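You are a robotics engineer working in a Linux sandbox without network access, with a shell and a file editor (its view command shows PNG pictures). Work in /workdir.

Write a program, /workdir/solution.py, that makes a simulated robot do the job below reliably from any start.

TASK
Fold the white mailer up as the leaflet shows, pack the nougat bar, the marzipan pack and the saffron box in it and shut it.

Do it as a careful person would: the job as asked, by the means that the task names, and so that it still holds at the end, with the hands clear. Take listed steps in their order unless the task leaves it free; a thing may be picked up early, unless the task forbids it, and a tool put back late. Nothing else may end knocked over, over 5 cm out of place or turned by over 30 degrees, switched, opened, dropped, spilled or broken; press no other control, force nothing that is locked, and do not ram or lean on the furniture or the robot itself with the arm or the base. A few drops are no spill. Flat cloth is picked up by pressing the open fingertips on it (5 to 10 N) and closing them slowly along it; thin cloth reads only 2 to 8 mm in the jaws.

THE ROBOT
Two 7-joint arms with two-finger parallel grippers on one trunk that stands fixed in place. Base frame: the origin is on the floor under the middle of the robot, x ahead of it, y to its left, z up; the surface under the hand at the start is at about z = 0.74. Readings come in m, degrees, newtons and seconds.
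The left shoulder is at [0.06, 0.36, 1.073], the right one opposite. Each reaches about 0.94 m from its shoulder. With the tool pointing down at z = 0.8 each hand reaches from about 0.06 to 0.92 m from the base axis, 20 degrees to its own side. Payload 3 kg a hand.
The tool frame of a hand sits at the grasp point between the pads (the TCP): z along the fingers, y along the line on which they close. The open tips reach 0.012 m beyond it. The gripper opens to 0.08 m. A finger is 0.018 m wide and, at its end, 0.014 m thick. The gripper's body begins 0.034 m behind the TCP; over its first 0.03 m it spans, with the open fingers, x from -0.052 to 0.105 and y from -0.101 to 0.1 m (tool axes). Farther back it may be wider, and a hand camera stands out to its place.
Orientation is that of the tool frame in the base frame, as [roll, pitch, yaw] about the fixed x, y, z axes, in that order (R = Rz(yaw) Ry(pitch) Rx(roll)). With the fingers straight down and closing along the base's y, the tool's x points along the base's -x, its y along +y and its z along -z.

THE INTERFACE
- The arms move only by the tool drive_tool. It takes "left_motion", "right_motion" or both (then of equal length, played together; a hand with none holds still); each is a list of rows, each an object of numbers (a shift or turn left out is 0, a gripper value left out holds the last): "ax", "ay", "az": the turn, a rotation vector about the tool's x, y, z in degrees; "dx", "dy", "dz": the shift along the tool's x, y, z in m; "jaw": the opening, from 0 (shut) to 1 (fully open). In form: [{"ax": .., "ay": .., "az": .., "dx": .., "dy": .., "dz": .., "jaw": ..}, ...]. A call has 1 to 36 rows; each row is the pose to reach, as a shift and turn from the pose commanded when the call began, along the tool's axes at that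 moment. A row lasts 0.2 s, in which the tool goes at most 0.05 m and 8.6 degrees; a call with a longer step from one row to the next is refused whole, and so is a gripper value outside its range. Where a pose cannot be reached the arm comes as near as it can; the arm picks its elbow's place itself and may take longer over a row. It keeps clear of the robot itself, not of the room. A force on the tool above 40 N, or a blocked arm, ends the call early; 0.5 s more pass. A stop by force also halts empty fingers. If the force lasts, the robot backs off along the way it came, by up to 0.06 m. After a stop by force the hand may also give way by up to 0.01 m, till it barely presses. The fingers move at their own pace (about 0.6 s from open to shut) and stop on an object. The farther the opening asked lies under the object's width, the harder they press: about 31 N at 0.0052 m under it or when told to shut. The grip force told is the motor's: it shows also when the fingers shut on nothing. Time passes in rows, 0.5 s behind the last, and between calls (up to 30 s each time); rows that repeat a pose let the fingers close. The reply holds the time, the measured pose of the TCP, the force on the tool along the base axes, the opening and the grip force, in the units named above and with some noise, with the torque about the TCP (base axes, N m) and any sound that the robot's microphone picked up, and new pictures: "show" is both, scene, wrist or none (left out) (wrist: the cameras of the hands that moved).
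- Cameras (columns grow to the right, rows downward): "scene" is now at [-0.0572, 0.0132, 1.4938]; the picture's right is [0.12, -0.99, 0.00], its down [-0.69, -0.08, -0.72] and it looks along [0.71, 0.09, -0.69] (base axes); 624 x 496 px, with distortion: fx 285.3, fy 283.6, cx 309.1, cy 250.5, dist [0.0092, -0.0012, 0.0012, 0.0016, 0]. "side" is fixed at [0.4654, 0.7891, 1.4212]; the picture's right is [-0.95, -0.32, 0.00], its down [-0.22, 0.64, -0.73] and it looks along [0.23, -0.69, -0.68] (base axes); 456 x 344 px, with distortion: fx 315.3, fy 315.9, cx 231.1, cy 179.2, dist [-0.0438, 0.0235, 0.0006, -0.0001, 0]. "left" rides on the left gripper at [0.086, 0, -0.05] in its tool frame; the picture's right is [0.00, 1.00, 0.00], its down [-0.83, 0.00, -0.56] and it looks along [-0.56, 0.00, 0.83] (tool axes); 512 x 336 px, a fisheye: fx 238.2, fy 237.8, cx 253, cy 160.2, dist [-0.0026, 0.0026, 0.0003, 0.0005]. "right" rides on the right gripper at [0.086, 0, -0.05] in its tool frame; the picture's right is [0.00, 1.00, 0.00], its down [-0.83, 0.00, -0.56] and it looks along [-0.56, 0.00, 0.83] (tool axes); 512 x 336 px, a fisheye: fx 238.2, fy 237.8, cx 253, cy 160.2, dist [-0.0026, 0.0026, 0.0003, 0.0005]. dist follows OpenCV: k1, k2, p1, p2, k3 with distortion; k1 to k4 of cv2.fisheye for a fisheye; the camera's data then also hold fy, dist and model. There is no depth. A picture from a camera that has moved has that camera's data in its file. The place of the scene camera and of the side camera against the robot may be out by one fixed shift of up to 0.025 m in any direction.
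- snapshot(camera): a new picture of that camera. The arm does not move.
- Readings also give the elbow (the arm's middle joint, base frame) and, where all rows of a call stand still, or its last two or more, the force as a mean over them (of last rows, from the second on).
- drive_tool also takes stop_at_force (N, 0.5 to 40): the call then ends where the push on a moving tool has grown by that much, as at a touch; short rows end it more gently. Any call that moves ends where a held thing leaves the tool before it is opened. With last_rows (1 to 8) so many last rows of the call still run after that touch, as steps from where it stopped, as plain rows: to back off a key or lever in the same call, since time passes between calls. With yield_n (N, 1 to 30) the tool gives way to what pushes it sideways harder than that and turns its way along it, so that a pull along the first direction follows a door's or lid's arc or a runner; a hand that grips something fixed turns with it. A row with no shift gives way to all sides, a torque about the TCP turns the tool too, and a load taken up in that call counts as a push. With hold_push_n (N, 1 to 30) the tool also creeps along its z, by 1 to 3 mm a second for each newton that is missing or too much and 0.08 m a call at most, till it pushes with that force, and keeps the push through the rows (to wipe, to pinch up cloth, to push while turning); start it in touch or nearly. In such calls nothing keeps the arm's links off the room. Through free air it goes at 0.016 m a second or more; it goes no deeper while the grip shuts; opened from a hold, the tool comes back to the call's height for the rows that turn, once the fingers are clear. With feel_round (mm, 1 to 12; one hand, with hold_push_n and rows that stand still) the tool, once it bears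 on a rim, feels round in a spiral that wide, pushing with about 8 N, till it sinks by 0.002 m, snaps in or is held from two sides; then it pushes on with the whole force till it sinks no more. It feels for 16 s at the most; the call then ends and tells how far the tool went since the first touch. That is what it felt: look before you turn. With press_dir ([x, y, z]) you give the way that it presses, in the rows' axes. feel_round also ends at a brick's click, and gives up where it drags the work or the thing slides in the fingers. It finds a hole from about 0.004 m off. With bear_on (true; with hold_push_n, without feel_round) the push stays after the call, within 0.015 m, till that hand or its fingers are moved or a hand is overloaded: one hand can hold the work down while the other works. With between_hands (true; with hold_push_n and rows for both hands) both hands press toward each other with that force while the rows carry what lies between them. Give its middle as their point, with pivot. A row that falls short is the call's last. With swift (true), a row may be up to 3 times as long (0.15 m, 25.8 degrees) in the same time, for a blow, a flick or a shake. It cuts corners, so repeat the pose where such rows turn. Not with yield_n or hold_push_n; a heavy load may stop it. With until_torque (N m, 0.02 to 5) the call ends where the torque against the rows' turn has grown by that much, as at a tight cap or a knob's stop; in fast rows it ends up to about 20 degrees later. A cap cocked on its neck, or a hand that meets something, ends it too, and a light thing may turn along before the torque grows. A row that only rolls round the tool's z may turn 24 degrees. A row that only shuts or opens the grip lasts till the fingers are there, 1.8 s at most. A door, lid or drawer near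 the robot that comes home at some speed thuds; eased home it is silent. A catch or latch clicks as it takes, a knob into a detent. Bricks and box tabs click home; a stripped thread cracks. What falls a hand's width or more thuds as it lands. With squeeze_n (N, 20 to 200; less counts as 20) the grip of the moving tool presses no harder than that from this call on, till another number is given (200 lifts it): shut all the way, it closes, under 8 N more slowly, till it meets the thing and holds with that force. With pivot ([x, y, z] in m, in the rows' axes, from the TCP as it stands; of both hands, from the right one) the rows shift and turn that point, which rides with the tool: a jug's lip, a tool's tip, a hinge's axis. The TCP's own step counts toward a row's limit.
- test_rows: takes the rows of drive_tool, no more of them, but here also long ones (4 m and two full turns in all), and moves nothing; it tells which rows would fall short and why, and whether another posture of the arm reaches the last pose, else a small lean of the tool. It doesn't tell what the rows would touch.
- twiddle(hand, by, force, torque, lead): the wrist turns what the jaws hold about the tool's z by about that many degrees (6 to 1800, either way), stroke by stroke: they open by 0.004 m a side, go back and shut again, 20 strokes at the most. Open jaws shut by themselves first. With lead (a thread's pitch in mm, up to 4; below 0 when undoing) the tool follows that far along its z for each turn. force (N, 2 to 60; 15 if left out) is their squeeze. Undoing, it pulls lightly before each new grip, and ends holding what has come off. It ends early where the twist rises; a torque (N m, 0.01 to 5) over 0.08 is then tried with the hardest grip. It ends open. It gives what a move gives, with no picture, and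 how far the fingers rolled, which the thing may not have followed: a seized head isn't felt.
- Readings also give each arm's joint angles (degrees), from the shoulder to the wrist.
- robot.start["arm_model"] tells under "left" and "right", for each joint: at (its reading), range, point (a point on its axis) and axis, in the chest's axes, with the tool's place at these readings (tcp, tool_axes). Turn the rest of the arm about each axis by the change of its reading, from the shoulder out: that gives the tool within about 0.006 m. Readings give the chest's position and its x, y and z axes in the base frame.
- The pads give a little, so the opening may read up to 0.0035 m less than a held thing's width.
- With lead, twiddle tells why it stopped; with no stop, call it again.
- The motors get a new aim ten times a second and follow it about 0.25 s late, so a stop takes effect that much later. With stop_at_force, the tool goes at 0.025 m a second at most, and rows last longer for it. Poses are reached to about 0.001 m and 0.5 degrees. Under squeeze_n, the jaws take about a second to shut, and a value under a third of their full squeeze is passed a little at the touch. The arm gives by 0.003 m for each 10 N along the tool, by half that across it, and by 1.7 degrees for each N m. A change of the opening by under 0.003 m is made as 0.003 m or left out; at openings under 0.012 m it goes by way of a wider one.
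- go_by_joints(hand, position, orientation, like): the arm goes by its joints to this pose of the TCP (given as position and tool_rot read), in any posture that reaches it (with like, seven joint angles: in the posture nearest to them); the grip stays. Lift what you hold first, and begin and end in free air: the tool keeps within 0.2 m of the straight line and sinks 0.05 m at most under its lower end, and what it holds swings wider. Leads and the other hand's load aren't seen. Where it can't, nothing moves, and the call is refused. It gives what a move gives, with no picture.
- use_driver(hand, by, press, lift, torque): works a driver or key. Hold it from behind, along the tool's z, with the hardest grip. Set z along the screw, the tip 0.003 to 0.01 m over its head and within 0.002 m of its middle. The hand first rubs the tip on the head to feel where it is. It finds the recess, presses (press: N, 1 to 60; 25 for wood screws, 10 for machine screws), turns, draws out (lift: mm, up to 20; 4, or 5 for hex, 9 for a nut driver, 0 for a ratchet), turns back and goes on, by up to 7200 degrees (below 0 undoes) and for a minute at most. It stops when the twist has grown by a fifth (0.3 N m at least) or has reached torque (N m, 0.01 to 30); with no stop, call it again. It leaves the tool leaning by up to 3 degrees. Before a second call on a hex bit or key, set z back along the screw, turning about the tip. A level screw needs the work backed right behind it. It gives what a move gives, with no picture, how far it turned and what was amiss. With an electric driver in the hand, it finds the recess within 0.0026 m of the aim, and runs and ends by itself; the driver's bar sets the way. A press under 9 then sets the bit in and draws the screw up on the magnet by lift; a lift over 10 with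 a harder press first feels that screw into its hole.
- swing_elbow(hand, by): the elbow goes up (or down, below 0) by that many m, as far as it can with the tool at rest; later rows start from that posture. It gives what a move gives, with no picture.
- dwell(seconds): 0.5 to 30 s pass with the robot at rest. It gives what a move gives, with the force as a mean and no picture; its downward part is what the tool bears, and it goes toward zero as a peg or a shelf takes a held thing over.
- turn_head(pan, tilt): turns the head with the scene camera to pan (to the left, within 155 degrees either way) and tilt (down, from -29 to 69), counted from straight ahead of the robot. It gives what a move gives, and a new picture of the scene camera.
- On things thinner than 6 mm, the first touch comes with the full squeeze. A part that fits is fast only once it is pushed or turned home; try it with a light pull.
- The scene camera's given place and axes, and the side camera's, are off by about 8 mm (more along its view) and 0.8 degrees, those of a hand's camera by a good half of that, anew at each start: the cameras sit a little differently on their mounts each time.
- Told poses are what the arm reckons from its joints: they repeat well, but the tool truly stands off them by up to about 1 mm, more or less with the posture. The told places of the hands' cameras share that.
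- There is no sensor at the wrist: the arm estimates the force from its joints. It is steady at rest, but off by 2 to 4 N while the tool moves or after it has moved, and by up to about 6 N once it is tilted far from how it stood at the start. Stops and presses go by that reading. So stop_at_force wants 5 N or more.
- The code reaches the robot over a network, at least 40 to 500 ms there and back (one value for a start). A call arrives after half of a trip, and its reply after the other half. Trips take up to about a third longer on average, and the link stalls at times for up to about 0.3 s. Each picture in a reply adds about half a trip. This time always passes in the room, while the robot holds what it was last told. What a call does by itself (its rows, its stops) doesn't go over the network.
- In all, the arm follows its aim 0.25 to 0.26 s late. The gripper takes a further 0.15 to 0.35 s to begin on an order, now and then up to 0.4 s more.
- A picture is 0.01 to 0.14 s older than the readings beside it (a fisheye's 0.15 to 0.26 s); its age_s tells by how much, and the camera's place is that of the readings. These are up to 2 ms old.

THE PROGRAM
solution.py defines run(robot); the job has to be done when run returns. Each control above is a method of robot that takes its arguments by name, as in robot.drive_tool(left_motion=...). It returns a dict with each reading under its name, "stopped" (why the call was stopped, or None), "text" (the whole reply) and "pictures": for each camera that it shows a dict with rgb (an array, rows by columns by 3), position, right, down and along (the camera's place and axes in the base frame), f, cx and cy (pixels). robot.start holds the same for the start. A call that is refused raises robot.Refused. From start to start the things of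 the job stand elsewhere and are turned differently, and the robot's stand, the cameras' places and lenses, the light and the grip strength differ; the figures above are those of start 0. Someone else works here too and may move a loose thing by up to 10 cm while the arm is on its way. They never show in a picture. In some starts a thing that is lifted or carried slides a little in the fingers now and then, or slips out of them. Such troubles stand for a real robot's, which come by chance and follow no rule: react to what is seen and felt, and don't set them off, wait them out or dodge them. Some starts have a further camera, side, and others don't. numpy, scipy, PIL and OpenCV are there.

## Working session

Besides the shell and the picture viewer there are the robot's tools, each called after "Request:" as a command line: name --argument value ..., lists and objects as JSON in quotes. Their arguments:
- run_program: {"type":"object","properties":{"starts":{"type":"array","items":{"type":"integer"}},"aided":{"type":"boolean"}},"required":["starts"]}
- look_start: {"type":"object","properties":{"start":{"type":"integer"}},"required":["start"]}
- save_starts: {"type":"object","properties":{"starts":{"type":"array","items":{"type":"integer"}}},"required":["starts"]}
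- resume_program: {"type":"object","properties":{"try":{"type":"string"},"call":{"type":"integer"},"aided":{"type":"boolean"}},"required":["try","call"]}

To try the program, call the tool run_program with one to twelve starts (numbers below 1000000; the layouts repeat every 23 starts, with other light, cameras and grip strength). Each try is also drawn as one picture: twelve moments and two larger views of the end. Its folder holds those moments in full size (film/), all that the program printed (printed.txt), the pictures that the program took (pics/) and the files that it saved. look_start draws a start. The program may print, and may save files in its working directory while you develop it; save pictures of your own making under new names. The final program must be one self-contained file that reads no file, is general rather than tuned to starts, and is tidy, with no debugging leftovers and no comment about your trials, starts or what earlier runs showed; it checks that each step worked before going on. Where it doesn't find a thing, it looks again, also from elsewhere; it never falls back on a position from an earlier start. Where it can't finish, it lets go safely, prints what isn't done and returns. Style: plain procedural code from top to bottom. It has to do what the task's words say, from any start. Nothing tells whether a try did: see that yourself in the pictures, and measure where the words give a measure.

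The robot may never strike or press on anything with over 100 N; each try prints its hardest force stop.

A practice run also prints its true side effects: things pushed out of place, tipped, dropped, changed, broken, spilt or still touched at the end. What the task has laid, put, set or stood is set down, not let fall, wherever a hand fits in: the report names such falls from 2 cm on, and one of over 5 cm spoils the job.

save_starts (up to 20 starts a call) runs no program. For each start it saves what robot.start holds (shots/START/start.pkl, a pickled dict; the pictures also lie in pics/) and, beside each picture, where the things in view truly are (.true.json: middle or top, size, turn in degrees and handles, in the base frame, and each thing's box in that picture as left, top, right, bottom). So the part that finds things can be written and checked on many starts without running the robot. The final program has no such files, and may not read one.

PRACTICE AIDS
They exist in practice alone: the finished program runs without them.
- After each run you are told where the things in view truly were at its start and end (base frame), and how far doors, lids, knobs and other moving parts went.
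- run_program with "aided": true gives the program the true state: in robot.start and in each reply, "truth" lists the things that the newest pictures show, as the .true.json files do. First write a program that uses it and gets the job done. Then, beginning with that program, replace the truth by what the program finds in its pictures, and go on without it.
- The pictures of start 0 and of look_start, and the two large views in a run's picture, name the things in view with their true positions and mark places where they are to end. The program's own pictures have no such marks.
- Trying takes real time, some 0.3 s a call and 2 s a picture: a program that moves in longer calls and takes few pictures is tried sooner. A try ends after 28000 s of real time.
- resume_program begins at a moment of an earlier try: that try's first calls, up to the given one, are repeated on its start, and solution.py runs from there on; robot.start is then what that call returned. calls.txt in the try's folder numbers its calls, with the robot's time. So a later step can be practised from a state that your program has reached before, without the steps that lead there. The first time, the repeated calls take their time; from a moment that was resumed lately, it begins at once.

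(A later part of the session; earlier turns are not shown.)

```bash
cd /workdir && cat close.py job.py dev.py mk ik.py k7.py
```

```text
# ---------------------------------------------------------------- packing

# name: length, width, height; then how it is laid in: the tips' place, the camera's side, the hand's roll and pitch
GOODS = {'marzipan pack': ((100, 50, 18), ((-33, 2.5, 20), 270, -8, 8)),
         'saffron box': ((60, 42, 17), ((38, 6, 20), 270, 8, 8)),
         'nougat bar': ((120, 45, 17), ((0, 7, 36), 0, 12, 0))}
OVER_BOX = tool((0, -45, 160), 270)


def good_colours(view, near, reach, cell, hidden=True):
    """A level grid through near, how clearly each cell shows neither tray nor wood, and which good its colours suggest."""
    def gap(colour):
        warm, yellow = np.moveaxis(tint - colour, -1, 0)
        return np.hypot(warm - 0.35 * yellow, 0.4 * yellow)

    def around(mask):
        return ndimage.maximum_filter(ndimage.uniform_filter(mask * 1.0, int(12 / cell)) > 0.6, int(44 / cell))

    grid = near + np.stack(np.broadcast_arrays(*np.mgrid[-reach:reach:cell, -reach:reach:cell], 0), -1)
    eye, tint = lens_pose(view)[:3, 3], np.nan_to_num(sample(view, 'tint', grid))
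    mailer = meets_card(stacked_frames(S['box'], S['angles']), eye, grid.reshape(-1, 3), np.inf).reshape(grid.shape[:2])
    tint[ndimage.maximum_filter(mailer & hidden, int(16 / cell)) | ~(on_table('to_edge', eye, grid) > 0)] = 0
    green = np.median(np.vstack([tint[gap(TRAY) < 0.045], TRAY]), axis=0)
    red, purple = around((tint[..., 0] > 0.15) & (tint[..., 1] > -0.35)), around(tint[..., 1] < -0.42)
    cream = (gap((-0.15, -0.19)) < 0.09) & ~red & ~purple & (on_table('to_tall', eye, grid) > 0)
    return (grid, np.clip(np.minimum(gap(green), gap((0, 0))) / 0.03 - 1, 0, 1),
            {'marzipan pack': red, 'saffron box': purple, 'nougat bar': cream})


def find_good(view, name, near, reach):
    """The frame on top of a good, searched for in the level plane through near; None if it is not there."""
    length, width, height = GOODS[name][0]
    corners = np.array([(-1, -1, 0), (1, -1, 0), (1, 1, 0), (-1, 1, 0)]) * (length / 2, width / 2, 0)
    grid, foreign, colours = good_colours(view, near, reach + 80, 2.5)
    score, index, rough = best_match(foreign * colours[name], [corners[:, :2]], range(0, 180, 6), 2.5, 8)
    S['score'] = score
    if score < 0.4:
        return None
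    near, eye = grid[index], lens_pose(view)[:3, 3]
    grid, foreign, _ = good_colours(view, near, length / 2 + 20, 1)
    fits = []
    for yaw in rough + np.r_[-9:9.1:1.5, 81:99.1:1.5]:
        top = apply(turn(Z, yaw), corners)
        underside = top + (eye - near - top) * height / (eye[2] - near[2] + height)
        outline = cv2.convexHull(np.vstack([top, underside])[:, :2].astype(np.float32))[:, 0]
        fits.append(best_match(foreign, [outline], [0], 1, 5)[:2] + (yaw,))
    _, index, yaw = max(fits)
    return shift(grid[index]) @ turn(Z, yaw)


def on_tray(place):
    return least('to_any', level(place, 0)[None], [(0, 0, 0)])[0] < 0


def good_grasp(top, name):
    """The easier of the two ways round to grasp a good across its width, 4 mm above its underside."""
    poses = [tool((*top[:2, 3], TABLE + 4 + 6 * on_tray(top[:2, 3])), heading(top) + half) for half in (0, 180)]
    return min(poses, key=lambda T: strain('right', T) + abs(heading(T) % 360 - 210) / 200) @ turn(Y, GOODS[name][1][3])


def search_good(name):
    """Look for a good over the tray, then over the rest of the table."""
    middle = S['tray'].mean(0) if len(S['tray']) else GRID[90, 110]
    for x, y in (middle[:2], middle[:2] - (100, 0), (middle[:2] + S['box'][:2, 3]) / 2, S['box'][:2, 3]):
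        swing({'right': tool((np.clip(x - 50, 400, 680), y, TABLE + 220), 180)}, 200)
        top = find_good(picture('right'), name, np.array([x, y, TABLE + 6 + GOODS[name][0][2]]), 220)
        if top is not None:
            return top
    return None


def pick(name, top):
    """Grasp a good and lift it a little; False if it is not in the hand then."""
    _, width, height = GOODS[name][0]
    grasp = good_grasp(top, name)
    for _ in range(4):
        swing({'right': above(grasp, 100)}, 100, jaw={'right': width + 18})
        top = find_good(picture('right'), name, grasp[:3, 3] + (height - 4) * Z, 60)
        if top is None:
            return False
        before, grasp = grasp, good_grasp(top, name)
        if np.linalg.norm((grasp - before) @ (50, 0, 0, 1)) < 15:
            break
    swing({'right': above(grasp, 24)})
    if move({'right': grasp}, stop_at_force=7):
        lift_off('right', 1.5)
    if S['right'][2, 3] < grasp[2, 3] + 8:
        grip('right', 0, squeeze_n=20)
        if abs(opening('right') - width) < 5:
            move({'right': above(grasp, 30)}, step=20)
            return abs(opening('right') - width) < 5
        grip('right', width + 18)
    lift_off('right', 100)
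    return False


def marzipan_offset(pitch):
    """How far the held marzipan pack has slid toward the hand's camera."""
    ends = np.arange(25, 80, 0.5)
    underside = [[(x, y, 4) for x in ends] for y in range(-15, 16, 5)]
    red = sample(picture('right'), 'tint', apply(S['right'] @ turn(Y, -pitch), underside))[..., 0] > 0.1
    return ends[red.mean(0) > 0.5].max(initial=25) - 50


def carry_round_lid():
    """From behind the box, bring the right hand to its side, clear of the open lid."""
    u, v, _ = local('right')[:3, 3]
    for aside in ((max(abs(u), 230), v), (230, 10)) if v > 20 else ():
        place = apply(S['box'], (np.copysign(aside[0], u), aside[1], 100))
        swing({'right': shift(place - S['right'][:3, 3]) @ S['right']}, 100, step=25)


def lay_in(name):
    """Bring the held good into the box and let it go there; False if it is not in then."""
    (_, width, _), (place, camera, roll, pitch) = GOODS[name]
    taken = S['right']
    hover = tool((*place[:2], 100), camera) @ turn(Y, pitch)
    carry_round_lid()
    for _ in range(3):
        expected = S['box']
        swing({'right': expected @ hover}, 100, step=25, twist=6)
        if abs(opening('right') - width) > 5:
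            return False
        locate('right', 'left')
        if apart(S['box'], expected) > 20:
            continue
        offset = marzipan_offset(pitch) if name == 'marzipan pack' else 0
        if abs(offset) > 15:
            break
        goal = tool(place, camera) @ turn(X, roll) @ shift(-offset) @ turn(Y, pitch)
        work({'right': above(goal, 65)})
        work({'right': goal}, stop_at_force=7)
        if local('right')[2, 3] < place[2] + 12:
            grip('right', width + 7)
            work({'right': [above(goal, 70), OVER_BOX]})
            locate('right')
            return True
        lift_off('right', 100 - local('right')[2, 3])
    swing({'right': above(taken, 15)}, 215, step=25, twist=6)
    set_down('right')
    return False


def set_down(hand):
    move({hand: above(S[hand], TABLE + 4 - S[hand][2, 3])}, stop_at_force=7)
    grip(hand, opening(hand) + 10)
    lift_off(hand, 100)


def seen_in_box(name):
    swing({'right': S['box'] @ tool((0, 50, 170), 270)}, 170)
    grid, _, colours = good_colours(picture('right'), apply(S['box'], (0, 0, 21)), 100, 2.5, hidden=False)
    u, v, _ = np.moveaxis(apply(inv(S['box']), grid), -1, 0)
    return colours[name][(np.abs(u) < 85) & (np.abs(v) < 50)].mean() > 0.12


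def pack(name):
    for _ in range(6):
        top = search_good(name)
        if top is None and seen_in_box(name) or top is not None and pick(name, top) and lay_in(name):
            return
    raise Trouble('the %s could not be packed' % name)


def pack_goods():
    slide('left', last_place())
    leave_side('left')
    locate('left')
    move({'left': shift(0, 80, 40) @ S['left']})
    travel('left', tool((540, S['box'][1, 3] + 300, TABLE + 270), 130))
    for name in GOODS:
        pack(name)


# ---------------------------------------------------------------- shutting

def wing_hold(side, lid, wing, under=0):
    return (crease('back', 89) @ crease('lid', lid) @ crease(('wing', side), wing)
            @ shift(114 * side, 180, 1.5 - under) @ tool((0, 0, 0), 38 * side - 90, 90, 90 - 52 * side))


def astride_wing(side, lid, out, behind=0, skew=25, up=77):
    """One finger lies behind the lid, the other holds the wing square to it."""
    T = turn(X, -0.45 * (lid + 10)) @ turn(Y, side * skew) @ tool((0, 0, 0), side * 40 - 90, 90, 90 - side * 50)
    ahead = np.sign(T[2, 1])
    front, rear = [apply(T, [(x, ahead * k * (20 + y), -z) for x in (-9, 9) for y in (0, 14) for z in (0, 18)])
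                   for k in (1, -1)]
    place = (side * (88.5 + out - (side * front[:, 0]).min()), 123.5 + up - front[:, 1].mean(), -behind - rear[:, 2].max())
    return crease('back', 89) @ crease('lid', lid) @ shift(np.array(place)) @ T


def last_place():
    scenes = [{hand: [wing_hold(side, -34, 0, 22) @ shift(0, 0, -60), wing_hold(side, 50, 0), astride_wing(side, -8, 80, 6, 0),
                      astride_wing(side, 50, 0)] for side, hand in HANDS.items()}, {'left': [astride_side(1, 24)]},
              {'right': [OVER_BOX, tool((-33, 3, 100), 270), tool((0, 7, 100), 0)]},
              {'left': [wing_hold(-1, -25, 0)], 'right': [wing_hold(1, -25, 105)]},
              {'left': [wing_hold(-1, -25, 105)], 'right': [wing_hold(1, -25, 35)]}]
    return best_place((570, 100, -90), range(-130, -49, 10), scenes, shape(S['angles']), [(-80, -25), (80, -25), (0, 40)])


def both_jaws(width):
    return dict.fromkeys(HANDS.values(), width)


def grip_both(width):
    move({hand: [S[hand]] * 2 for hand in HANDS.values()}, jaw=both_jaws(width), squeeze_n=200)


def let_go_both():
    grip_both(40)
    move({hand: S[hand] @ shift(0, 0, -70) for hand in HANDS.values()})


def pinch_wings():
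    holds = {hand: wing_hold(side, -34, 0, 22) for side, hand in HANDS.items()}
    for _ in range(4):
        swing({hand: S['box'] @ above(hold, 75) @ shift(0, 0, -70) for hand, hold in holds.items()}, 200, jaw=both_jaws(80))
        locate('right', 'left')
        if apart(S['box'], S['place']) > 50:
            park('left')
            take_hold('right', front_hold(pinch(40), 88))
            slide('right', S['place'])
            let_go('right', 130)
            continue
        work({hand: [holds[hand] @ shift(0, 0, -60), holds[hand], wing_hold(side, -34, 0)] for side, hand in HANDS.items()}, step=15)
        grip_both(0)
        if holds_card('left') and holds_card('right'):
            return
        let_go_both()
    raise Trouble('the wings could not be grasped')


def fold_wings():
    """Pinch both wings, bend the lid forward and back with them, and fold each in turn."""
    pinch_wings()
    stages = route([(-34, 0, 0), (50, 0, 0), (-25, 0, 0), (-25, 0, 105), (-25, 0, 35), (-25, 105, 35), (-8, 48, 48)], 5)
    work({hand: [wing_hold(side, stage[0], stage[1 + (side > 0)]) for stage in stages] for side, hand in HANDS.items()},
         step=15, twist=5)
    if not (holds_card('left') and holds_card('right')):
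        raise Trouble('a wing slipped from the fingers')
    let_go_both()
    S['angles'].update({'lid': -5, 'flap': 51, ('wing', -1): 48, ('wing', 1): 48})
    look('right', 'left')


def nearer_side():
    """The side whose hand reaches over the upright lid more easily."""
    return min(HANDS, key=lambda side: strain(HANDS[side], S['box'] @ mirrored(side, tool((0, 70, 250), 0))) - 0.1 * side)


def crush_flap():
    """Fold the flap flat against the upright lid between the fingers, so that it stays square."""
    def on_flap(flap):
        return mirrored(side, tool(apply(upright @ crease('flap', flap), (0, 269, 0)) + 32 * Y, 0))

    def astride(width):
        return mirrored(side, tool(apply(upright, (0, 200, 0)) + (4 - width / 2) * Y, 0))

    side, upright = nearer_side(), crease('back', 89) @ crease('lid', -5)
    hand, other = HANDS[side], HANDS[-side]
    start = local(hand)
    move({other: S[other] @ shift(0, 0, -45), hand: above(S[hand], 60)}, jaw={hand: 64})
    for _ in range(3):
        work({hand: above(on_flap(50), 35)})
        if not work({hand: [on_flap(flap) for flap in range(50, 131, 10)]}, stop_at_force=18):
            break
        lift_off(hand, 240 - local(hand)[2, 3])
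        locate(hand, other, ranges={'lid': (-25, 15)})
    else:
        raise Trouble('the flap does not fold')
    for width in (44, 34, 24, 56):
        work({hand: [astride(width)] * 2}, jaw={hand: width})
    work({hand: above(astride(56), 80)}, step=15)
    work({hand: [above(start, 50), start]})
    S['angles'].update(lid=0.1, flap=85)


def tuck_wings():
    """Squeeze the wings square and tip the lid forward until they are inside the side walls; False if they jam."""
    def both(*points, **options):
        return work({hand: [astride_wing(side, *point) for point in points] for side, hand in HANDS.items()}, **options)

    swing({hand: S['box'] @ astride_wing(side, -7, 80, 6, 0) for side, hand in HANDS.items()}, 200, jaw=both_jaws(40))
    locate('right', 'left', ranges={'lid': (-20, 30)})
    start = np.clip(S['angles']['lid'] - 2, -22, -7)
    both((start, 80, 6, 0), (start, 45, 6, 0), step=15)
    if (both((start, 20, 6, 0), (start, -1, 4, 0), step=3, stop_at_force=14)
            or both((start, -1, 4, 12), (start, -1, 3, 25), twist=3)
            or both(*[(lid, -1, 0, 25, 77 - 0.12 * lid) for lid in range(5, 51, 5)], step=4, stop_at_force=16)):
        return False
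    both((50, 4, 0, 25, 71), step=2)
    S['angles'].update({'lid': 44, ('wing', -1): 90, ('wing', 1): 90})
    return True


def leave_wing(side):
    hand = HANDS[side]
    work({hand: [shift(side * out, 1, up) @ local(hand) for out, up in ((26, 4), (66, 45))]}, step=15)


def tuck_flap(side, lid_held):
    """With one finger on the lid and one on the flap, steer the flap in behind the front wall; False if it jams."""
    def on_flap(flap, lid):
        front = apply(crease('back', 90) @ crease('lid', 46) @ crease('flap', flap), (12, 268, 0))
        return mirrored(side, turn(X, lid - 46, (0, 56.5, 68.5)) @ tool(front, 0, 5, 270, (0, 21, 0)))

    def behind_edge(lid):
        return mirrored(side, tool(apply(crease('back', 90) @ crease('lid', lid), (12, 192, 0)) - 30 * Y, 0))

    hand, start = HANDS[side], np.clip(S['angles']['lid'] - 3, 46, 54)
    swing({hand: S['box'] @ above(on_flap(75, start), 40)}, 170, jaw={hand: 42})
    look(hand)
    if work({hand: [on_flap(flap, start) for flap in (75, 85, 95)]}, step=5, stop_at_force=14):
        return False
    if lid_held:
        leave_wing(-side)
    if work({hand: [on_flap(flap, start) for flap in (102, 109, 114, 119)]
             + [on_flap(119, lid) for lid in np.linspace(start, 67, 6)[1:]]}, step=3.5, stop_at_force=14):
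        return False
    work({hand: behind_edge(69)}, jaw={hand: 60}, twist=5)
    return not work({hand: [behind_edge(lid) for lid in (75, 80, 85)]}, step=2, stop_at_force=14)


def press_lid(side):
    hand = HANDS[side]
    swing({hand: S['box'] @ mirrored(side, tool((0, -35, 120), 0))}, 120, jaw={hand: 0})
    work({hand: mirrored(side, tool((0, -35, 66), 0))}, step=2.5, stop_at_force=18)
    S['angles'].update(lid=90, flap=90)


def shut_lid():
    """Tuck in the wings and the flap and press the lid down; the lid's angle tells how far that has got."""
    side = nearer_side()
    hand, other = HANDS[side], HANDS[-side]
    for _ in range(5):
        wings_out = S['angles']['lid'] < 30
        going = not wings_out or tuck_wings()
        if wings_out:
            leave_wing(side)
        if going and S['angles']['lid'] < 75:
            going = tuck_flap(side, wings_out)
            lift_off(hand, 40)
        if going:
            press_lid(side)
        if abs(local(other)[0, 3]) < 130:
            leave_wing(-side)
        swing({hand: S['box'] @ mirrored(side, tool((90, -10, 215), 0))}, 215)
        park(other)
        locate(hand, ranges={'lid': (-15, 93)})
        if S['angles']['lid'] > 85:
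            return
    raise Trouble('the lid does not stay shut')


# ---------------------------------------------------------------- the job

STEPS = [(survey, 'finding the mailer'), (take_blank, 'raising the front wall'), (fold_front, 'folding the front wall'),
         (fold_back, 'folding the back wall'), (fold_left_ears, 'folding the left ears'),
         (close_left_side, 'rolling in the left wall'), (fold_right_ears, 'folding the right ears'),
         (close_right_side, 'rolling in the right wall'), (pack_goods, 'packing the goods'),
         (fold_wings, 'folding the wings'), (crush_flap, 'folding the flap'), (shut_lid, 'shutting the lid')]


def let_go_safely(hand):
    S[hand] = measured(hand)
    if S['reply'][hand + '_finger_force'] > 8 and opening(hand) > 30:
        set_down(hand)
    elif S[hand][2, 3] < TABLE + 200:
        grip(hand, max(opening(hand), 30))
        back_off(hand, 100)


def setup(robot):
    S.update(robot=robot, reply=robot.start, wood={})
    S.update({hand: measured(hand) for hand in HANDS.values()})


def run(robot):
    setup(robot)
    for k, (step, _) in enumerate(STEPS):
        try:
            step()
        except (Trouble, robot.Refused) as trouble:
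            print('Stopped: %s. Not done: %s.' % (trouble, ', '.join(words for _, words in STEPS[k:])))
            for hand in HANDS.values():
                try:
                    let_go_safely(hand)
                except (Trouble, robot.Refused) as trouble:
                    print('The %s hand could not be drawn clear: %s.' % (hand, trouble))
            return
    print('The mailer is folded, packed and shut.')

# ---------------------------------------------------------------- development aids
import pickle,builtins,traceback,inspect,time
np.set_printoptions(precision=1,suppress=True,linewidth=200)
CREASES=[n for n in PANELS if n!='floor']
TN={'white mailer':'floor','front wall':'front','back wall':'back','lid':'lid','tuck flap':'flap'}
for sd,w in HANDS.items():
    for a,b in(('front ear','front ear'),('back ear','back ear'),('outer wall','outer'),('wall top','top'),('inner wall','inner'),('lid wing','wing')): TN[w+' '+a]=(b,sd)
MID={'floor':(0,0),'front':(0,-89.8),'back':(0,90.2),'lid':(0,178.4),'flap':(0,263),'front ear':(120,-88.6),'back ear':(120,88.6),'outer':(132,0),'top':(168.9,0),'inner':(205.2,0),'wing':(111.9,178.2)}
def ab(n): return {'front':'FW','back':'BW','lid':'L','flap':'TF','floor':'B'}[n] if isinstance(n,str) else 'lr'[n[1]>0]+''.join(w[0] for w in n[0].split()).upper()
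D=dict(calls=0,things={},tangles={n:0. for n in CREASES},tfloor=None,fresh=[],help=False,verbose=(),n=0)
I=lambda v:np.round(v).astype(int)
def truth(cams=''):
    for c in cams.split(): S['robot'].snapshot(camera=c)
    seen={}
    for t in D['fresh']:
        n=t['name'].replace('white mailer ','')
        if n in TN: seen[TN[n]]=t
        else: D['things'][n]=t
    A=D['tangles']
    for n,t in seen.items():
        if n!='floor': A[n]=t['now']
    ok=lambda n:n=='floor' or (n in seen and ok(PANELS[n][0]))
    F=panel_frames(np.eye(4),A); P=[];Q=[]
    for n,t in seen.items():
        if ok(n):
            m=MID[n] if isinstance(n,str) else (MID[n[0]][0]*n[1],MID[n[0]][1])
            P.append(apply(F[n],(m[0],m[1],1.5))); Q.append(np.array(t['centre'])*1000)
    D['tok']=len(P)>=3
    if len(P)>=3:
        P,Q=np.array(P),np.array(Q); R=Rotation.align_vectors(Q-Q.mean(0),P-P.mean(0))[0].as_matrix()
        T=np.eye(4); T[:3,:3]=R; T[:3,3]=Q.mean(0)-R@P.mean(0); D['tfloor']=T
    D['seen']=seen
    return D['tfloor'],dict(A)
def flat(T): return level(T[:3,3],heading(T))
def log(*a):
    with open('log.txt','a') as f: builtins.print(D['calls'],*a,file=f)
def hands(): return ' '.join('%s%s F%s w%.0f'%(h[0],I((inv(S['box'])@measured(h))[:3,3]),I(S['box'][:3,:3].T@S['reply'][h+'_ft_force']),opening(h)) for h in HANDS.values())
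def st(tag,cams='scene'):
    T,A=truth(cams); E=inv(S['box'])@T
    log(tag,hands(),'box',I(E[:3,3]),I(rotvec(E)),'|',' '.join('%s=%.0f'%(ab(n),A[n]) for n in CREASES if n in D['seen'] and abs(A[n])>1.5 and not (n not in('front','lid','flap',('wing',1),('wing',-1)) and abs(A[n]-90)<3)),
        *['%s%s'%(n[:3],I(p)) for n in GOODS if any(t['name']==n for t in D['fresh']) for p in [apply(inv(flat(T)),np.array(D['things'][n]['centre'])*1000)] if abs(p[0])<90 and abs(p[1])<70 and D.get('goods',tag=='end')])
class Counter:
    def __init__(s,r): s.r=r; s.start=r.start; s.Refused=r.Refused
    def __getattr__(s,n):
        f=getattr(s.r,n)
        def g(*a,**k):
            D['calls']+=1; r=f(*a,**k)
            if n!='snapshot': D['fresh']=[]
            else: D['fresh']+=r.get('truth') or []
            if n!='snapshot':
                who=[f.function for f in inspect.stack(0)[1:8] if f.function not in('move','work','g','both','dmove')]
                S['reply']=r; extra=[l for l in r['text'].split('\n') if l.startswith('heard')]
                with open('moves.txt','a') as o: builtins.print(D['calls'],'/'.join(who[:2]),hands() if 'box' in S else '',*[I(r[h+'_joint angles']) for h in HANDS.values()],r['stopped'] or '',*extra,file=o)
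            return r
        return g
_move=move
def dmove(*a,**k):
    r=_move(*a,**k)
    if any(f.function in D['verbose'] for f in inspect.stack(0)[1:6]): st('  .','scene right')
    return r
move=dmove
_picture=picture
def picture(camera,data=None):
    v=_picture(camera,data); D.setdefault('views',[]).append(dict(camera=camera,data={k:v[k] for k in('position','right','down','along','f','fy','cx','cy','dist','model') if k in v},png=cv2.imencode('.png',v['rgb'])[1],opening=opening(camera) if camera in HANDS.values() else 0)); return v
def dump(tag,**k):
    D['n']+=1; pickle.dump(dict(views=D['views'],wood=S['wood'],mounts=S['mounts'],tfloor=D['tfloor'],tangles=dict(D['tangles']),seen=list(D['seen']),things=dict(D['things']),hands={h:(measured(h),opening(h)) for h in HANDS.values()},**k),open('look_%02d_%s.pkl'%(D['n'],tag),'wb')); D['views']=[]
_look=look
def look(*hs,ranges=None):
    D['views']=[]; box,angles=S['box'],dict(S['angles']); who=[f.function for f in inspect.stack(0)[1:4] if f.function!='locate'][0]
    t=time.process_time(); ok=_look(*hs,ranges=ranges); t=time.process_time()-t
    if not D['fresh']: log('look',who,ok,I((inv(box)@S['box'])[:2,3])); return ok
    T,A=truth('scene'); dump(who,box=box,angles=angles,ranges=ranges); rock=-rotvec(inv(flat(T))@T)[0]; L=flat(T@crease('floor',-max(rock,0))); E=inv(L)@S['box']; P=inv(L)@box
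    fit=sum(a for a,b in S['shown'].values()),sum(b for a,b in S['shown'].values())
    log(who,'ok' if ok else 'FAIL','%d/%d'%fit,'was',I(P[:2,3]),'%.0f'%heading(P),'err',E[:2,3],'%.1f'%heading(E),('tilt %s est %.0f'%(I(rotvec(inv(flat(T))@T)[:2]),S['angles']['floor']) if T[2,2]<0.9998 or abs(S['angles']['floor'])>1.5 else ''),'' if D['tok'] else 'STALE',
        ' '.join('%s=%.0f%s'%(ab(n),A[n],'(%+.0f)'%(S['angles'][n]-A[n]) if abs(S['angles'][n]-A[n])>2.5 else '') for n in CREASES if n in D['seen'] and (abs(S['angles'][n]-A[n])>2.5 or n in (ranges or{}) or (n in('front','lid') and abs(A[n])>2))),'t%.1f'%t if t>3 else '')
    if D['help'] and D['tok'] and (not ok or np.linalg.norm(E[:2,3])>4 or abs(heading(E))>2.5 or any(abs(S['angles'][n]-A[n])>8 for n in ranges or{} if n in D['seen'])):
        log('   HELPED'); S['box']=L; S['angles']=dict(S['angles'])|{'floor':rock*(rock>1.5)}|{n:A[n] for n in D['seen'] if n!='floor' and (angles[n] or n in (ranges or{}))}; return True
    return ok
_find=find_good
def find_good(view,name,near,reach):
    T=_find(view,name,near,reach)
    if D['fresh']:
        truth(); t=D['things'].get(name); D['views']=D['views'][-1:]; dump(name[:4],name=name,near=near,reach=reach)
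        if t: G=level(np.array(t['centre'])*1000,t['yaw']); log('good',name,'%.2f'%S['score'],I(np.array(t['centre'])*1000),None if T is None else ((inv(G)@T)[:2,3],round((heading(T)-t['yaw']+90)%180-90)))
    return T
_slide=slide
def slide(hand,goal): log('slide',I(goal[:2,3]),round(heading(goal))); _slide(hand,goal)
_plan=plan_scoop
def plan_scoop(): r=_plan(); log('plan',*r[:3],-r[3][:3,2]); return r
_map=map_table
def map_table(views):
    _map(views)
    if D['fresh']:
        T,A=truth(); dump('survey',box=S['box']); E=inv(flat(T))@S['box']; log('survey',I(T[:2,3]),round(heading(T)),'err',E[:2,3],'%.1f'%heading(E),*[np.r_[M[:3,3],rotvec(M)] for M in S['mounts'].values()])
def mark(name): pickle.dump(dict(S={k:v for k,v in S.items() if k not in('robot','reply')},D={k:v for k,v in D.items() if k in('calls','things','tangles','tfloor','n')}),open('mark_%s.pkl'%name,'wb'))
def play(robot,first=None,last=None,**options):
    D.update(options); ST=[f for f,_ in STEPS]; names=[f.__name__ for f in ST]
    if first:
        import zlib; M=pickle.loads(zlib.decompress(SAVED)); S.update(M['S']); D.update(M['D']); S.update(robot=Counter(robot),reply=robot.start)
    else: setup(Counter(robot))
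    try:
        for f in ST[names.index(first) if first else 0:names.index(last)+1 if last else None]:
            if f is not ST[0]: mark(f.__name__)
            f()
        log('END')
    except (Trouble,robot.Refused) as e: log('TROUBLE in',f.__name__,str(e)[:300])
    except Exception: log('BUG',traceback.format_exc()[-900:])
    if robot.start.get('truth'): st('end','scene left right')
#!/usr/bin/env python3
# mk "play args" [RUN step]
import sys,glob,pickle,ast,zlib
a=sys.argv[1:]; s=''.join(open('/workdir/'+f).read() for f in('lib.py','see.py','plan.py','steps.py','close.py','job.py','dev.py'))
args=a[0] if a else ''
if len(a)>2:
    f=glob.glob('/workdir/runs/%s*/mark_%s.pkl'%(a[1],a[2]))[0]; b=open(f,'rb').read()
    s+='\nSAVED=%r\n'%zlib.compress(b); print(f.split('/')[3],'call',pickle.loads(b)['D']['calls']); args='%r,'%a[2]+args
s+='def run(robot): play(robot,%s)\n'%args if args else 'def run(robot): play(robot)\n'
ast.parse(s); open('/workdir/solution.py','w').write(s)
import pickle,numpy as np
from scipy.spatial.transform import Rotation as Rot
from scipy.optimize import least_squares
ST=pickle.load(open('/workdir/shots/2/start.pkl','rb')); M=ST['arm_model']; C=np.array([0,0,1.073])
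def rod(a,t):
    K=np.array([[0,-a[2],a[1]],[a[2],0,-a[0]],[-a[1],a[0],0]]); return np.eye(3)+np.sin(t)*K+(1-np.cos(t))*K@K
def fk(h,q,pts=False):
    m=M[h]; R=np.eye(3); t=np.zeros(3); P=[];A=[]
    for i in range(7):
        p=np.array(m['point'][i]); a=np.array(m['axis'][i]); a=a/np.linalg.norm(a)
        P.append(R@p+t+C); A.append(R@a)
        r=rod(a,np.radians(q[i]-m['at'][i])); t=t+R@(p-r@p); R=R@r
    out=R@np.array(m['tcp'])+t+C, R@np.array(m['tool_axes']).T
    return out+(np.array(P),np.array(A)) if pts else out
def ik(h,pose,q0,n=60):
    lo,hi=np.array(M[h]['range']).T; q=np.array(q0,float); mid=(lo+hi)/2; half=(hi-lo)/2
    for it in range(n):
        p,R,P,A=fk(h,q,True)
        e=np.r_[pose[0]-p,0.2*Rot.from_matrix(pose[1]@R.T).as_rotvec()]
        J=np.vstack([np.cross(A,p-P).T,0.2*A.T])
        x=(q-mid)/half; g=-0.5*x**9; g[2]-=0.1*x[2]
        Ji=J.T@np.linalg.inv(J@J.T+1e-4*np.eye(6))
        d=Ji@e+((np.eye(7)-Ji@J)@g if it<n-8 else 0)
        d*=min(1,0.3/np.abs(d).max()); q=np.clip(q+np.degrees(d),lo,hi)
    return q,np.linalg.norm(e)*1000
def chain(h,poses,q0=None,show=True):
    from base import lerp,nsteps
    q=np.array(q0 if q0 is not None else M[h]['at'],float); a=fk(h,q); worst=0
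    for b in poses:
        n=nsteps(a,b,0.08,15)
        for i in range(n): q,e=ik(h,lerp(a,b,(i+1)/n),q,20 if i<n-1 else 40)
        a=b; worst=max(worst,e)
        if show: print(h,np.round(q).astype(int),'err %.1f'%e,'elbow',np.round(fk(h,q,True)[2][3],2),'wrist',np.round(fk(h,q,True)[2][4],2))
    return q,worst
from p2 import *
import glob
def mymin(o,key=None):
    o=sorted(o,key=key); L.extend(o); return o[0]
S.update(pickle.load(open('maps/%s.pkl'%sys.argv[1],'rb'))); L=[]; v1.min=mymin; plan_scoop(); del v1.min
for c,push,side,u,H in [o for o in L if not sys.argv[3:] or o[2]==int(sys.argv[3])][:int(sys.argv[2])]:
    n=-H[:3,2]; T=S['box']@shift(0,push)
    hands={HANDS[-side]:[H],HANDS[side]:[at_edge(side,u,-150,0),at_edge(side,u,-135,9.5,30,80),at_edge(side,u,-78,104),at_edge(side,u,-51,138,38,0,20),front_hold(pinch(u,0,90-90*side),55)]}
    print('c%.1f push%d side%d u%d lean%.0f az%.0f '%(c,push,side,u,np.degrees(np.arccos(n[2])),np.degrees(np.arctan2(n[1],n[0])))+why(T,[hands],np.zeros((1,3)),[(u,-135),(u,170)]),posture(HANDS[-side],T@above(H,21))[1].round())
```

```bash
cd /workdir && cat see.py; cat lq; cat ed.py; ls runs 2>/dev/null | tail -3; ls | head -100
```

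```text
# ---------------------------------------------------------------- pictures

def picture(camera, data=None):
    """A hand camera's pose, lens and colours. tint holds log(R/G) and log(G/B), counted from the table's wood."""
    data = data or S['robot'].snapshot(camera=camera)['pictures'][camera]
    pose = shift(np.array(data['position']) * 1000)
    pose[:3, :3] = np.array([data['right'], data['down'], data['along']]).T
    logs = np.log(cv2.GaussianBlur(data['rgb'].astype(np.float32), (0, 0), 0.8) + 6)
    rows, columns = np.indices(logs.shape[:2])
    across, down = np.abs(columns - data['cx']), rows - data['cy']
    own_hand = (down > 125 - across ** 2 / 1100) | (down > 52) & (across < 60 + opening(camera) * 1.2 + (down - 52) * 0.6)
    logs[own_hand | (np.hypot(across, down) > 245)] = np.nan
    view = dict(data, camera=camera, pose=pose, tint=logs[..., :2] - logs[..., 1:],
                other_hand=measured('left' if camera == 'right' else 'right'))
    if camera not in S['wood']:
        tints = sample(view, 'tint', GRID[50:140, 70:270]).reshape(-1, 2)
        S['wood'][camera] = np.median(tints[np.abs(tints.sum(1) - 0.75) < 0.25], axis=0)
    view['tint'] -= S['wood'][camera]
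    view['card'] = np.clip(-view['tint'].sum(2) / 0.5, -0.1, 1)
    return view


def lens_pose(view, mounts=None):
    return view['pose'] @ (mounts or S['mounts']).get(view['camera'], np.eye(4))


def project(view, points, mounts=None):
    x, y, z = np.moveaxis(apply(inv(lens_pose(view, mounts)), points), -1, 0)
    k, off = view['dist'], np.hypot(x, y) + 1e-9
    r = np.arctan2(off, z)
    r = r * (1 + k[0] * r ** 2 + k[1] * r ** 4 + k[2] * r ** 6 + k[3] * r ** 8)
    return np.stack([view['cx'] + view['f'] * r * x / off, view['cy'] + view['fy'] * r * y / off], -1)


def lookup(image, pixels):
    if image.ndim == 3:
        return np.stack([lookup(image[..., k], pixels) for k in range(image.shape[2])], -1)
    return ndimage.map_coordinates(image, [pixels[..., 1], pixels[..., 0]], order=1, cval=np.nan)


def sample(view, layer, points):
    return lookup(view[layer], project(view, points))


def colour_seen(views, points, tint, within):
    """In how many of the views the points have that colour."""
    return sum(np.linalg.norm(sample(view, 'tint', points) - tint, axis=-1) < within for view in views)


def best_match(evidence, outlines, yaws, cell, rim):
    """Score, cell and yaw at which the outlines best cover high evidence and are ringed by low."""
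    half = int((np.linalg.norm(np.vstack(outlines), axis=1).max() + rim) / cell) + 2
    best = (-np.inf,)
    for yaw in yaws:
        inside = np.zeros((2 * half + 1,) * 2, np.uint8)
        for outline in outlines:
            corners = np.array(outline) @ turn(Z, yaw)[:2, :2].T / cell + half
            cv2.fillPoly(inside, [np.round(corners[:, ::-1] * 16).astype(np.int32)], 1, shift=4)
        ring = (cv2.distanceTransform(1 - inside, cv2.DIST_L2, 3) * cell <= rim) & (inside == 0)
        scores = cv2.filter2D(evidence.astype(np.float32), -1, inside / inside.sum() - ring / ring.sum(),
                              borderType=cv2.BORDER_CONSTANT)
        index = np.unravel_index(scores.argmax(), scores.shape)
        best = max(best, (scores[index], index, yaw))
    return best


# ---------------------------------------------------------------- finding the mailer

def panel_map():
    """The number of the panel at each mm of the flat blank, from (-300, -300) on."""
    labels = np.full((600, 600), -1, np.int16)
    for k, panel in enumerate(PANELS.values()):
        cv2.fillPoly(labels, [np.round((np.array(panel[3])[:, ::-1] + 300) * 16).astype(np.int32)], k, shift=4)
    return labels


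def edge_table():
    """Points along all outlines: panel number, place, outward direction, and whether the edge is a cut."""
    table = []
    for k, (name, (_, _, _, outline)) in enumerate(PANELS.items()):
        hinges = [PANELS[other] for other in PANELS if name in (other, PANELS[other][0])]
        corners = np.array(outline, float)
        for a, b in zip(corners, np.roll(corners, -1, 0)):
            length = np.linalg.norm(b - a)
            out = np.array([b[1] - a[1], a[0] - b[0]]) / length
            cut = not any(abs(out @ axis[:2]) < 1e-6 and abs(out @ (a - hinge)) < 0.1 for _, hinge, axis, _ in hinges)
            table += [(k, *(a + (b - a) * t / length), *out, cut) for t in np.arange(4, length - 3, 6)]
    table = np.array(table)
    return table[:, 0].astype(int), table[:, 1:3], table[:, 3:5], table[:, 5] > 0


GLARE = 0.4  # pixels by which bright card spreads in a picture
FOLD_BULGE = 0.8
FIRM = (0, 90)  # a crease that is set to just one of these angles is taken as known
PANEL_MAP = panel_map()
EDGE_PANEL, EDGE_PLACE, EDGE_OUT, EDGE_CUT = edge_table()


def stacked_frames(box, angles):
    return np.array(list(panel_frames(box, angles).values()))


def on_edges(frames, chosen, face, out=0.0):
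    """Where the chosen edge points are, on the given faces and so far outside their outlines."""
    flat = np.c_[EDGE_PLACE[chosen] + out * EDGE_OUT[chosen], face, np.ones(len(chosen))]
    return np.einsum('nij,nj->ni', frames[EDGE_PANEL[chosen], :3], flat)


def meets_card(frames, eye, points, reach):
    """Whether the rays from the eye through the points meet a panel, within reach times their length."""
    met = np.zeros(len(points), bool)
    for k, back in enumerate(inv(frames)):
        start = apply(back, eye)
        rays = apply(back, points) - start
        t = (CARD / 2 - start[2]) / (rays[:, 2] + 1e-9)
        i, j = np.clip(start[:2] + t[:, None] * rays[:, :2] + 300.5, 0, 599).astype(int).T
        met |= (PANEL_MAP[i, j] == k) & (t > 0) & (t < reach)
    return met


HAND_BALLS = np.array([(0, -25, -25, 25), (0, 25, -25, 25), (0, -68, -75, 45), (0, 0, -75, 50), (0, 68, -75, 45),
                       (85, 0, -65, 35), (0, 0, -150, 60), (0, 0, -230, 65)])


def meets_hand(pose, eye, points):
    """Whether the rays from the eye through the points meet the hand that is at this pose."""
    balls = apply(pose, HAND_BALLS[:, :3]) - eye
    along = np.maximum(unit(points - eye) @ balls.T, 0)
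    return ((balls ** 2).sum(1) - along ** 2 < HAND_BALLS[:, 3] ** 2).any(1)


def on_table(layer, eye, points):
    """A map's values where the rays from the eye through the points meet the table."""
    drop = np.maximum(eye[2] - points[..., 2:], 1)
    ground = eye + (points - eye) * (eye[2] - TABLE) / drop
    return lookup(S[layer], (ground - GRID[0, 0])[..., 1::-1] / CELL)


def visible_edges(view, frames):
    """The edge points at which this view should show card against wood or against a brown cut face."""
    eye = lens_pose(view)[:3, 3]
    chosen = np.arange(len(EDGE_PANEL))
    sight = (inv(frames) @ np.r_[eye, 1])[EDGE_PANEL, :3] - np.c_[EDGE_PLACE, np.full(len(chosen), CARD / 2)]
    face = CARD * np.where(EDGE_CUT, sight[:, 2] > 0, 0.5)
    places = [on_edges(frames, chosen, face, out) for out in (-3, 0, 3)]
    pixels = [project(view, points) for points in places]
    cut_width = EDGE_CUT * (sight[:, :2] * EDGE_OUT).sum(1) / (sight ** 2).sum(1) * CARD * view['f']
    good = ((np.linalg.norm(pixels[1] - pixels[0], axis=1) > 0.6) & np.isfinite(lookup(view['card'], pixels[1]))
            & (np.abs(sight[:, 2]) > 0.15 * np.linalg.norm(sight, axis=1)) & ~meets_hand(view['other_hand'], eye, places[1])
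            & ~meets_card(frames, eye, places[0], 0.995) & ~meets_card(frames, eye, places[2], 0.995)
            & ((cut_width > 2) | ~meets_card(frames, eye, places[2], np.inf) & (on_table('to_bare', eye, places[2]) > 0)))
    return chosen[good], face[good]


def edge_steps(view, frames, span):
    """Near each visible edge point, where the card ends in the picture and how clearly."""
    chosen, face = visible_edges(view, frames)
    points = on_edges(frames, chosen, face)
    outward = on_edges(frames, chosen, face, 1) - points
    along = np.cross(outward, frames[EDGE_PANEL[chosen], :3, 2])
    pixels = project(view, points)
    normal = (project(view, points + along) - pixels)[:, ::-1] * (1, -1)
    normal *= (np.sign((normal * (project(view, points + outward) - pixels)).sum(1)) / np.linalg.norm(normal, axis=1))[:, None]
    offsets = np.arange(-span - 2, span + 2.1, 0.5)
    profile = lookup(view['card'], pixels[:, None] + offsets[:, None] * normal[:, None])
    drop = np.nan_to_num(sum(profile[:, k:k - 8] - profile[:, 8 - k:len(offsets) - k] for k in (0, 1, 2)) / 3)
    peak = (drop * (1 - 0.4 * (offsets[4:-4] / span) ** 2)).argmax(1)
    weights = np.maximum(drop - 0.6 * drop[np.arange(len(peak)), peak, None], 0)
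    weights *= np.abs(np.arange(drop.shape[1]) - peak[:, None]) <= 4
    found = (weights @ offsets[4:-4]) / (weights.sum(1) + 1e-9)
    found -= GLARE + ~EDGE_CUT[chosen] * FOLD_BULGE * view['f'] / np.linalg.norm(points - lens_pose(view)[:3, 3], axis=1)
    return chosen, face, normal, pixels + found[:, None] * normal, drop[np.arange(len(peak)), peak] > 0.14


def fit_mailer(views, calibrate=False):
    """Fit the box's pose and its creases (and the cameras' mounts) to the edges. Gives the share that fits."""
    box, angles = S['box'], dict(S['angles'])
    spread = [30, 30, 0.3, 0.3, 0.3, 15] + [0.01 if calibrate else 1.2 if angles[name] in FIRM else 6 for name in PANELS]
    spread = np.array(spread + [5, 5, 5, 0.6, 0.6, 0.6] * 2 * calibrate)

    def model(values):
        mounts = {hand: from_rotvec(v[3:], v[:3]) for hand, v in zip(HANDS.values(), values[6 + len(PANELS):].reshape(-1, 6))}
        return (box @ from_rotvec(values[3:6], values[:3]),
                {name: angles[name] + change for name, change in zip(PANELS, values[6:])}, mounts or S['mounts'])

    def misses(values):
        pose, folds, mounts = model(values)
        frames = stacked_frames(pose, folds)
        return np.concatenate([((project(view, on_edges(frames, chosen, face), mounts) - found) * normal).sum(1)
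                               for view, (chosen, face, normal, found, _) in zip(views, steps)])

    values = np.zeros(len(spread))
    for span in (14, 10, 7, 5, 4, 3, 3):
        frames = stacked_frames(S['box'], S['angles'])
        steps = [edge_steps(view, frames, span) for view in views]
        clear = np.concatenate([step[4] for step in steps])
        miss = misses(values)
        slopes = np.array([(misses(values + 0.01 * nudge) - miss) / 0.01 for nudge in np.eye(len(values))]).T
        change = np.zeros(len(values))
        for _ in range(6):
            weights = 0.2 * clear / (1 + ((miss + slopes @ change) / (span / 4)) ** 2) ** 2
            stiffness = slopes.T * weights @ slopes + np.diag(spread ** -2.0)
            change = -np.linalg.solve(stiffness, slopes.T @ (weights * miss) + values / spread ** 2)
        values += change
        S['box'], S['angles'], S['mounts'] = model(values)
    fits = clear & (np.abs(misses(values)) < 2)
    panels = EDGE_PANEL[np.concatenate([step[0] for step in steps])]
    S['shown'] = {name: (fits[panels == k].sum(), (panels == k).sum()) for k, name in enumerate(PANELS)}
    S['doubt'] = np.sqrt(np.diag(inv(stiffness)))
    return fits.sum() / max(len(fits), 60)


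def find_flat_blank(views):
    wood = colour_seen(views, GRID, (0, 0), 0.11) > 0
    evidence = np.where(wood, -1, colour_seen(views, GRID, (-0.2, -0.33), 0.13) > 0)
    score, index, yaw = best_match(evidence, [panel[3] for panel in PANELS.values()], range(-180, 180, 3), CELL, 25)
    S['box'] = level(GRID[index], yaw)
    return score


def contrast(view, frames, gap, changes=np.eye(4)[None]):
    """For each change of place, how much more like card it looks just inside the edges than just outside."""
    chosen, face = visible_edges(view, frames)
    keep = slice(None, None, 1 + len(changes) * len(chosen) // 600000)
    inside, outside = [sample(view, 'card', (on_edges(frames, chosen[keep], face[keep], out) @ changes[:, :3, :3].swapaxes(1, 2)
                                             + changes[:, None, :3, 3])) for out in (-gap, gap)]
    return np.nan_to_num(np.minimum(inside - outside, 0.45) - 0.15 - 3 * np.maximum(0.25 - inside, 0)).sum(1) * keep.step


def search_place(views, reach, turns):
    """Move the model to the best place within reach."""
    steps = np.arange(-reach, reach + 1, 10 if reach > 50 else 4)
    changes = S['box'] @ np.array([shift(u, v) @ turn(Z, yaw) for u in steps for v in steps
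                                   for yaw in range(-turns, turns + 1, 3)]) @ inv(S['box'])
    frames = stacked_frames(S['box'], S['angles'])
    scores = sum(contrast(view, frames, steps[1] - steps[0], changes) for view in views)
    offsets = np.linalg.norm(changes[:, :3] @ S['box'][:, 3] - S['box'][:3, 3], axis=1)
    S['box'] = changes[np.argmax(scores * (1 - 0.2 * offsets / reach))] @ S['box']


def search_crease(views, name, low, high):
    angles = np.arange(low + 0.5, high + 1, 3)
    scores = [sum(contrast(view, stacked_frames(S['box'], S['angles'] | {name: angle}), 4)[0] for view in views)
              for angle in angles]
    S['angles'][name] = float(angles[np.argmax(scores - np.abs(angles - S['angles'][name]) / 30)])


def look(*hands, ranges=None):
    """Update the model from the hands' cameras; ranges gives the creases whose angles are in doubt."""
    views = [picture(hand) for hand in hands]
    box, angles, ranges = S['box'], S['angles'], ranges or {}
    held = any(1.2 < opening(hand) < 12 for hand in HANDS.values())
    best = (0.5, box, angles)
    for reach, turns, handicap in ((4, 0, 0), (24, 6, 0.05), (120, 30, 0.15))[:3 - held]:
        S['box'], S['angles'] = box, dict(angles)
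        search_place(views, reach, turns)
        if ranges:
            fit_mailer(views)
            S['angles'] = angles | {name: S['angles'][name] for name in angles if name in ranges or name == 'floor'}
        for name, (low, high) in ranges.items():
            search_crease(views, name, low, high)
        share = fit_mailer(views) - handicap
        if share > best[0]:
            firm = {name: angle for name, angle in angles.items() if angle in FIRM and name not in ranges}
            best = (share, level(S['box'][:2, 3], heading(S['box'])), S['angles'] | firm)
        if share > 0.78:
            break
    share, S['box'], S['angles'] = best
    return share > 0.5
#!/bin/bash
# terse log: hides good looks
for r in "$@"; do for d in /workdir/runs/$r*; do echo "== ${d##*/}"; python3 - "$d/log.txt" <<'P'
import sys,re
for l in open(sys.argv[1]):
    m=re.search(r' ok (\d+)/(\d+) was \[ *(-?\d+) +(-?\d+)\] (-?\d+) err \[ *(-?[\d.]+) +(-?[\d.]+) *\] (-?[\d.]+)',l)
    if m:
        g=list(map(float,m.groups())); off=[abs(int(x)) for x in re.findall(r'\(([+-]\d+)\)',l)]
        if g[0]>0.6*g[1] and max(abs(g[2]),abs(g[3]))<(20 if 'fold_front' in l else 9) and max(abs(g[5]),abs(g[6]))<4.5 and abs(g[7])<2 and max(off+[0])<(30 if 'ears_in' in l else 10): continue
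    m=re.search(r'good .*array\(\[ *(-?[\d.]+) *, *(-?[\d.]+) *\]\), (-?\d+)',l)
    if m and max(abs(float(x)) for x in m.groups())<5: continue
    print(l.rstrip()[:210])
P
done; done
def sub(f,*pairs):
    s=open(f).read()
    for a,b in pairs:
        assert s.count(a)==1,(f,a,s.count(a)); s=s.replace(a,b)
    open(f,'w').write(s)
def span(f,a,b=None):
    s=open(f).read(); i=s.index(a); return s[i:s.index(b,i) if b else None]
098_start17
098_start37
098_start6
base.py
close.py
close_bak.py
col.py
cs.py
dev.py
ed.py
g0.py
g1.py
g2.py
g3.py
g4.py
g5.py
g6.py
geo.py
ik.py
job.py
k.py
k1.py
k2.py
k3.py
k4.py
k5.py
k6.py
k7.py
k8.py
k9.py
lay.py
lg
lib.py
lib081.py
lq
m.png
m1.py
m2.png
m2.py
m3.py
m_left.png
m_scene.png
maps
mk
mont.py
p1.py
p2.py
p3.py
pics
plan.py
rect.py
runs
see.py
shots
solution.py
start0
steps.py
steps081.py
steps082.py
summ.py
t.py
t038.py
t041.py
t042.py
t043.py
t045.py
top.py
v1.py
v2.py
v3.py
v4.py
v5.py
v6.py
v7.py
v8.py
```

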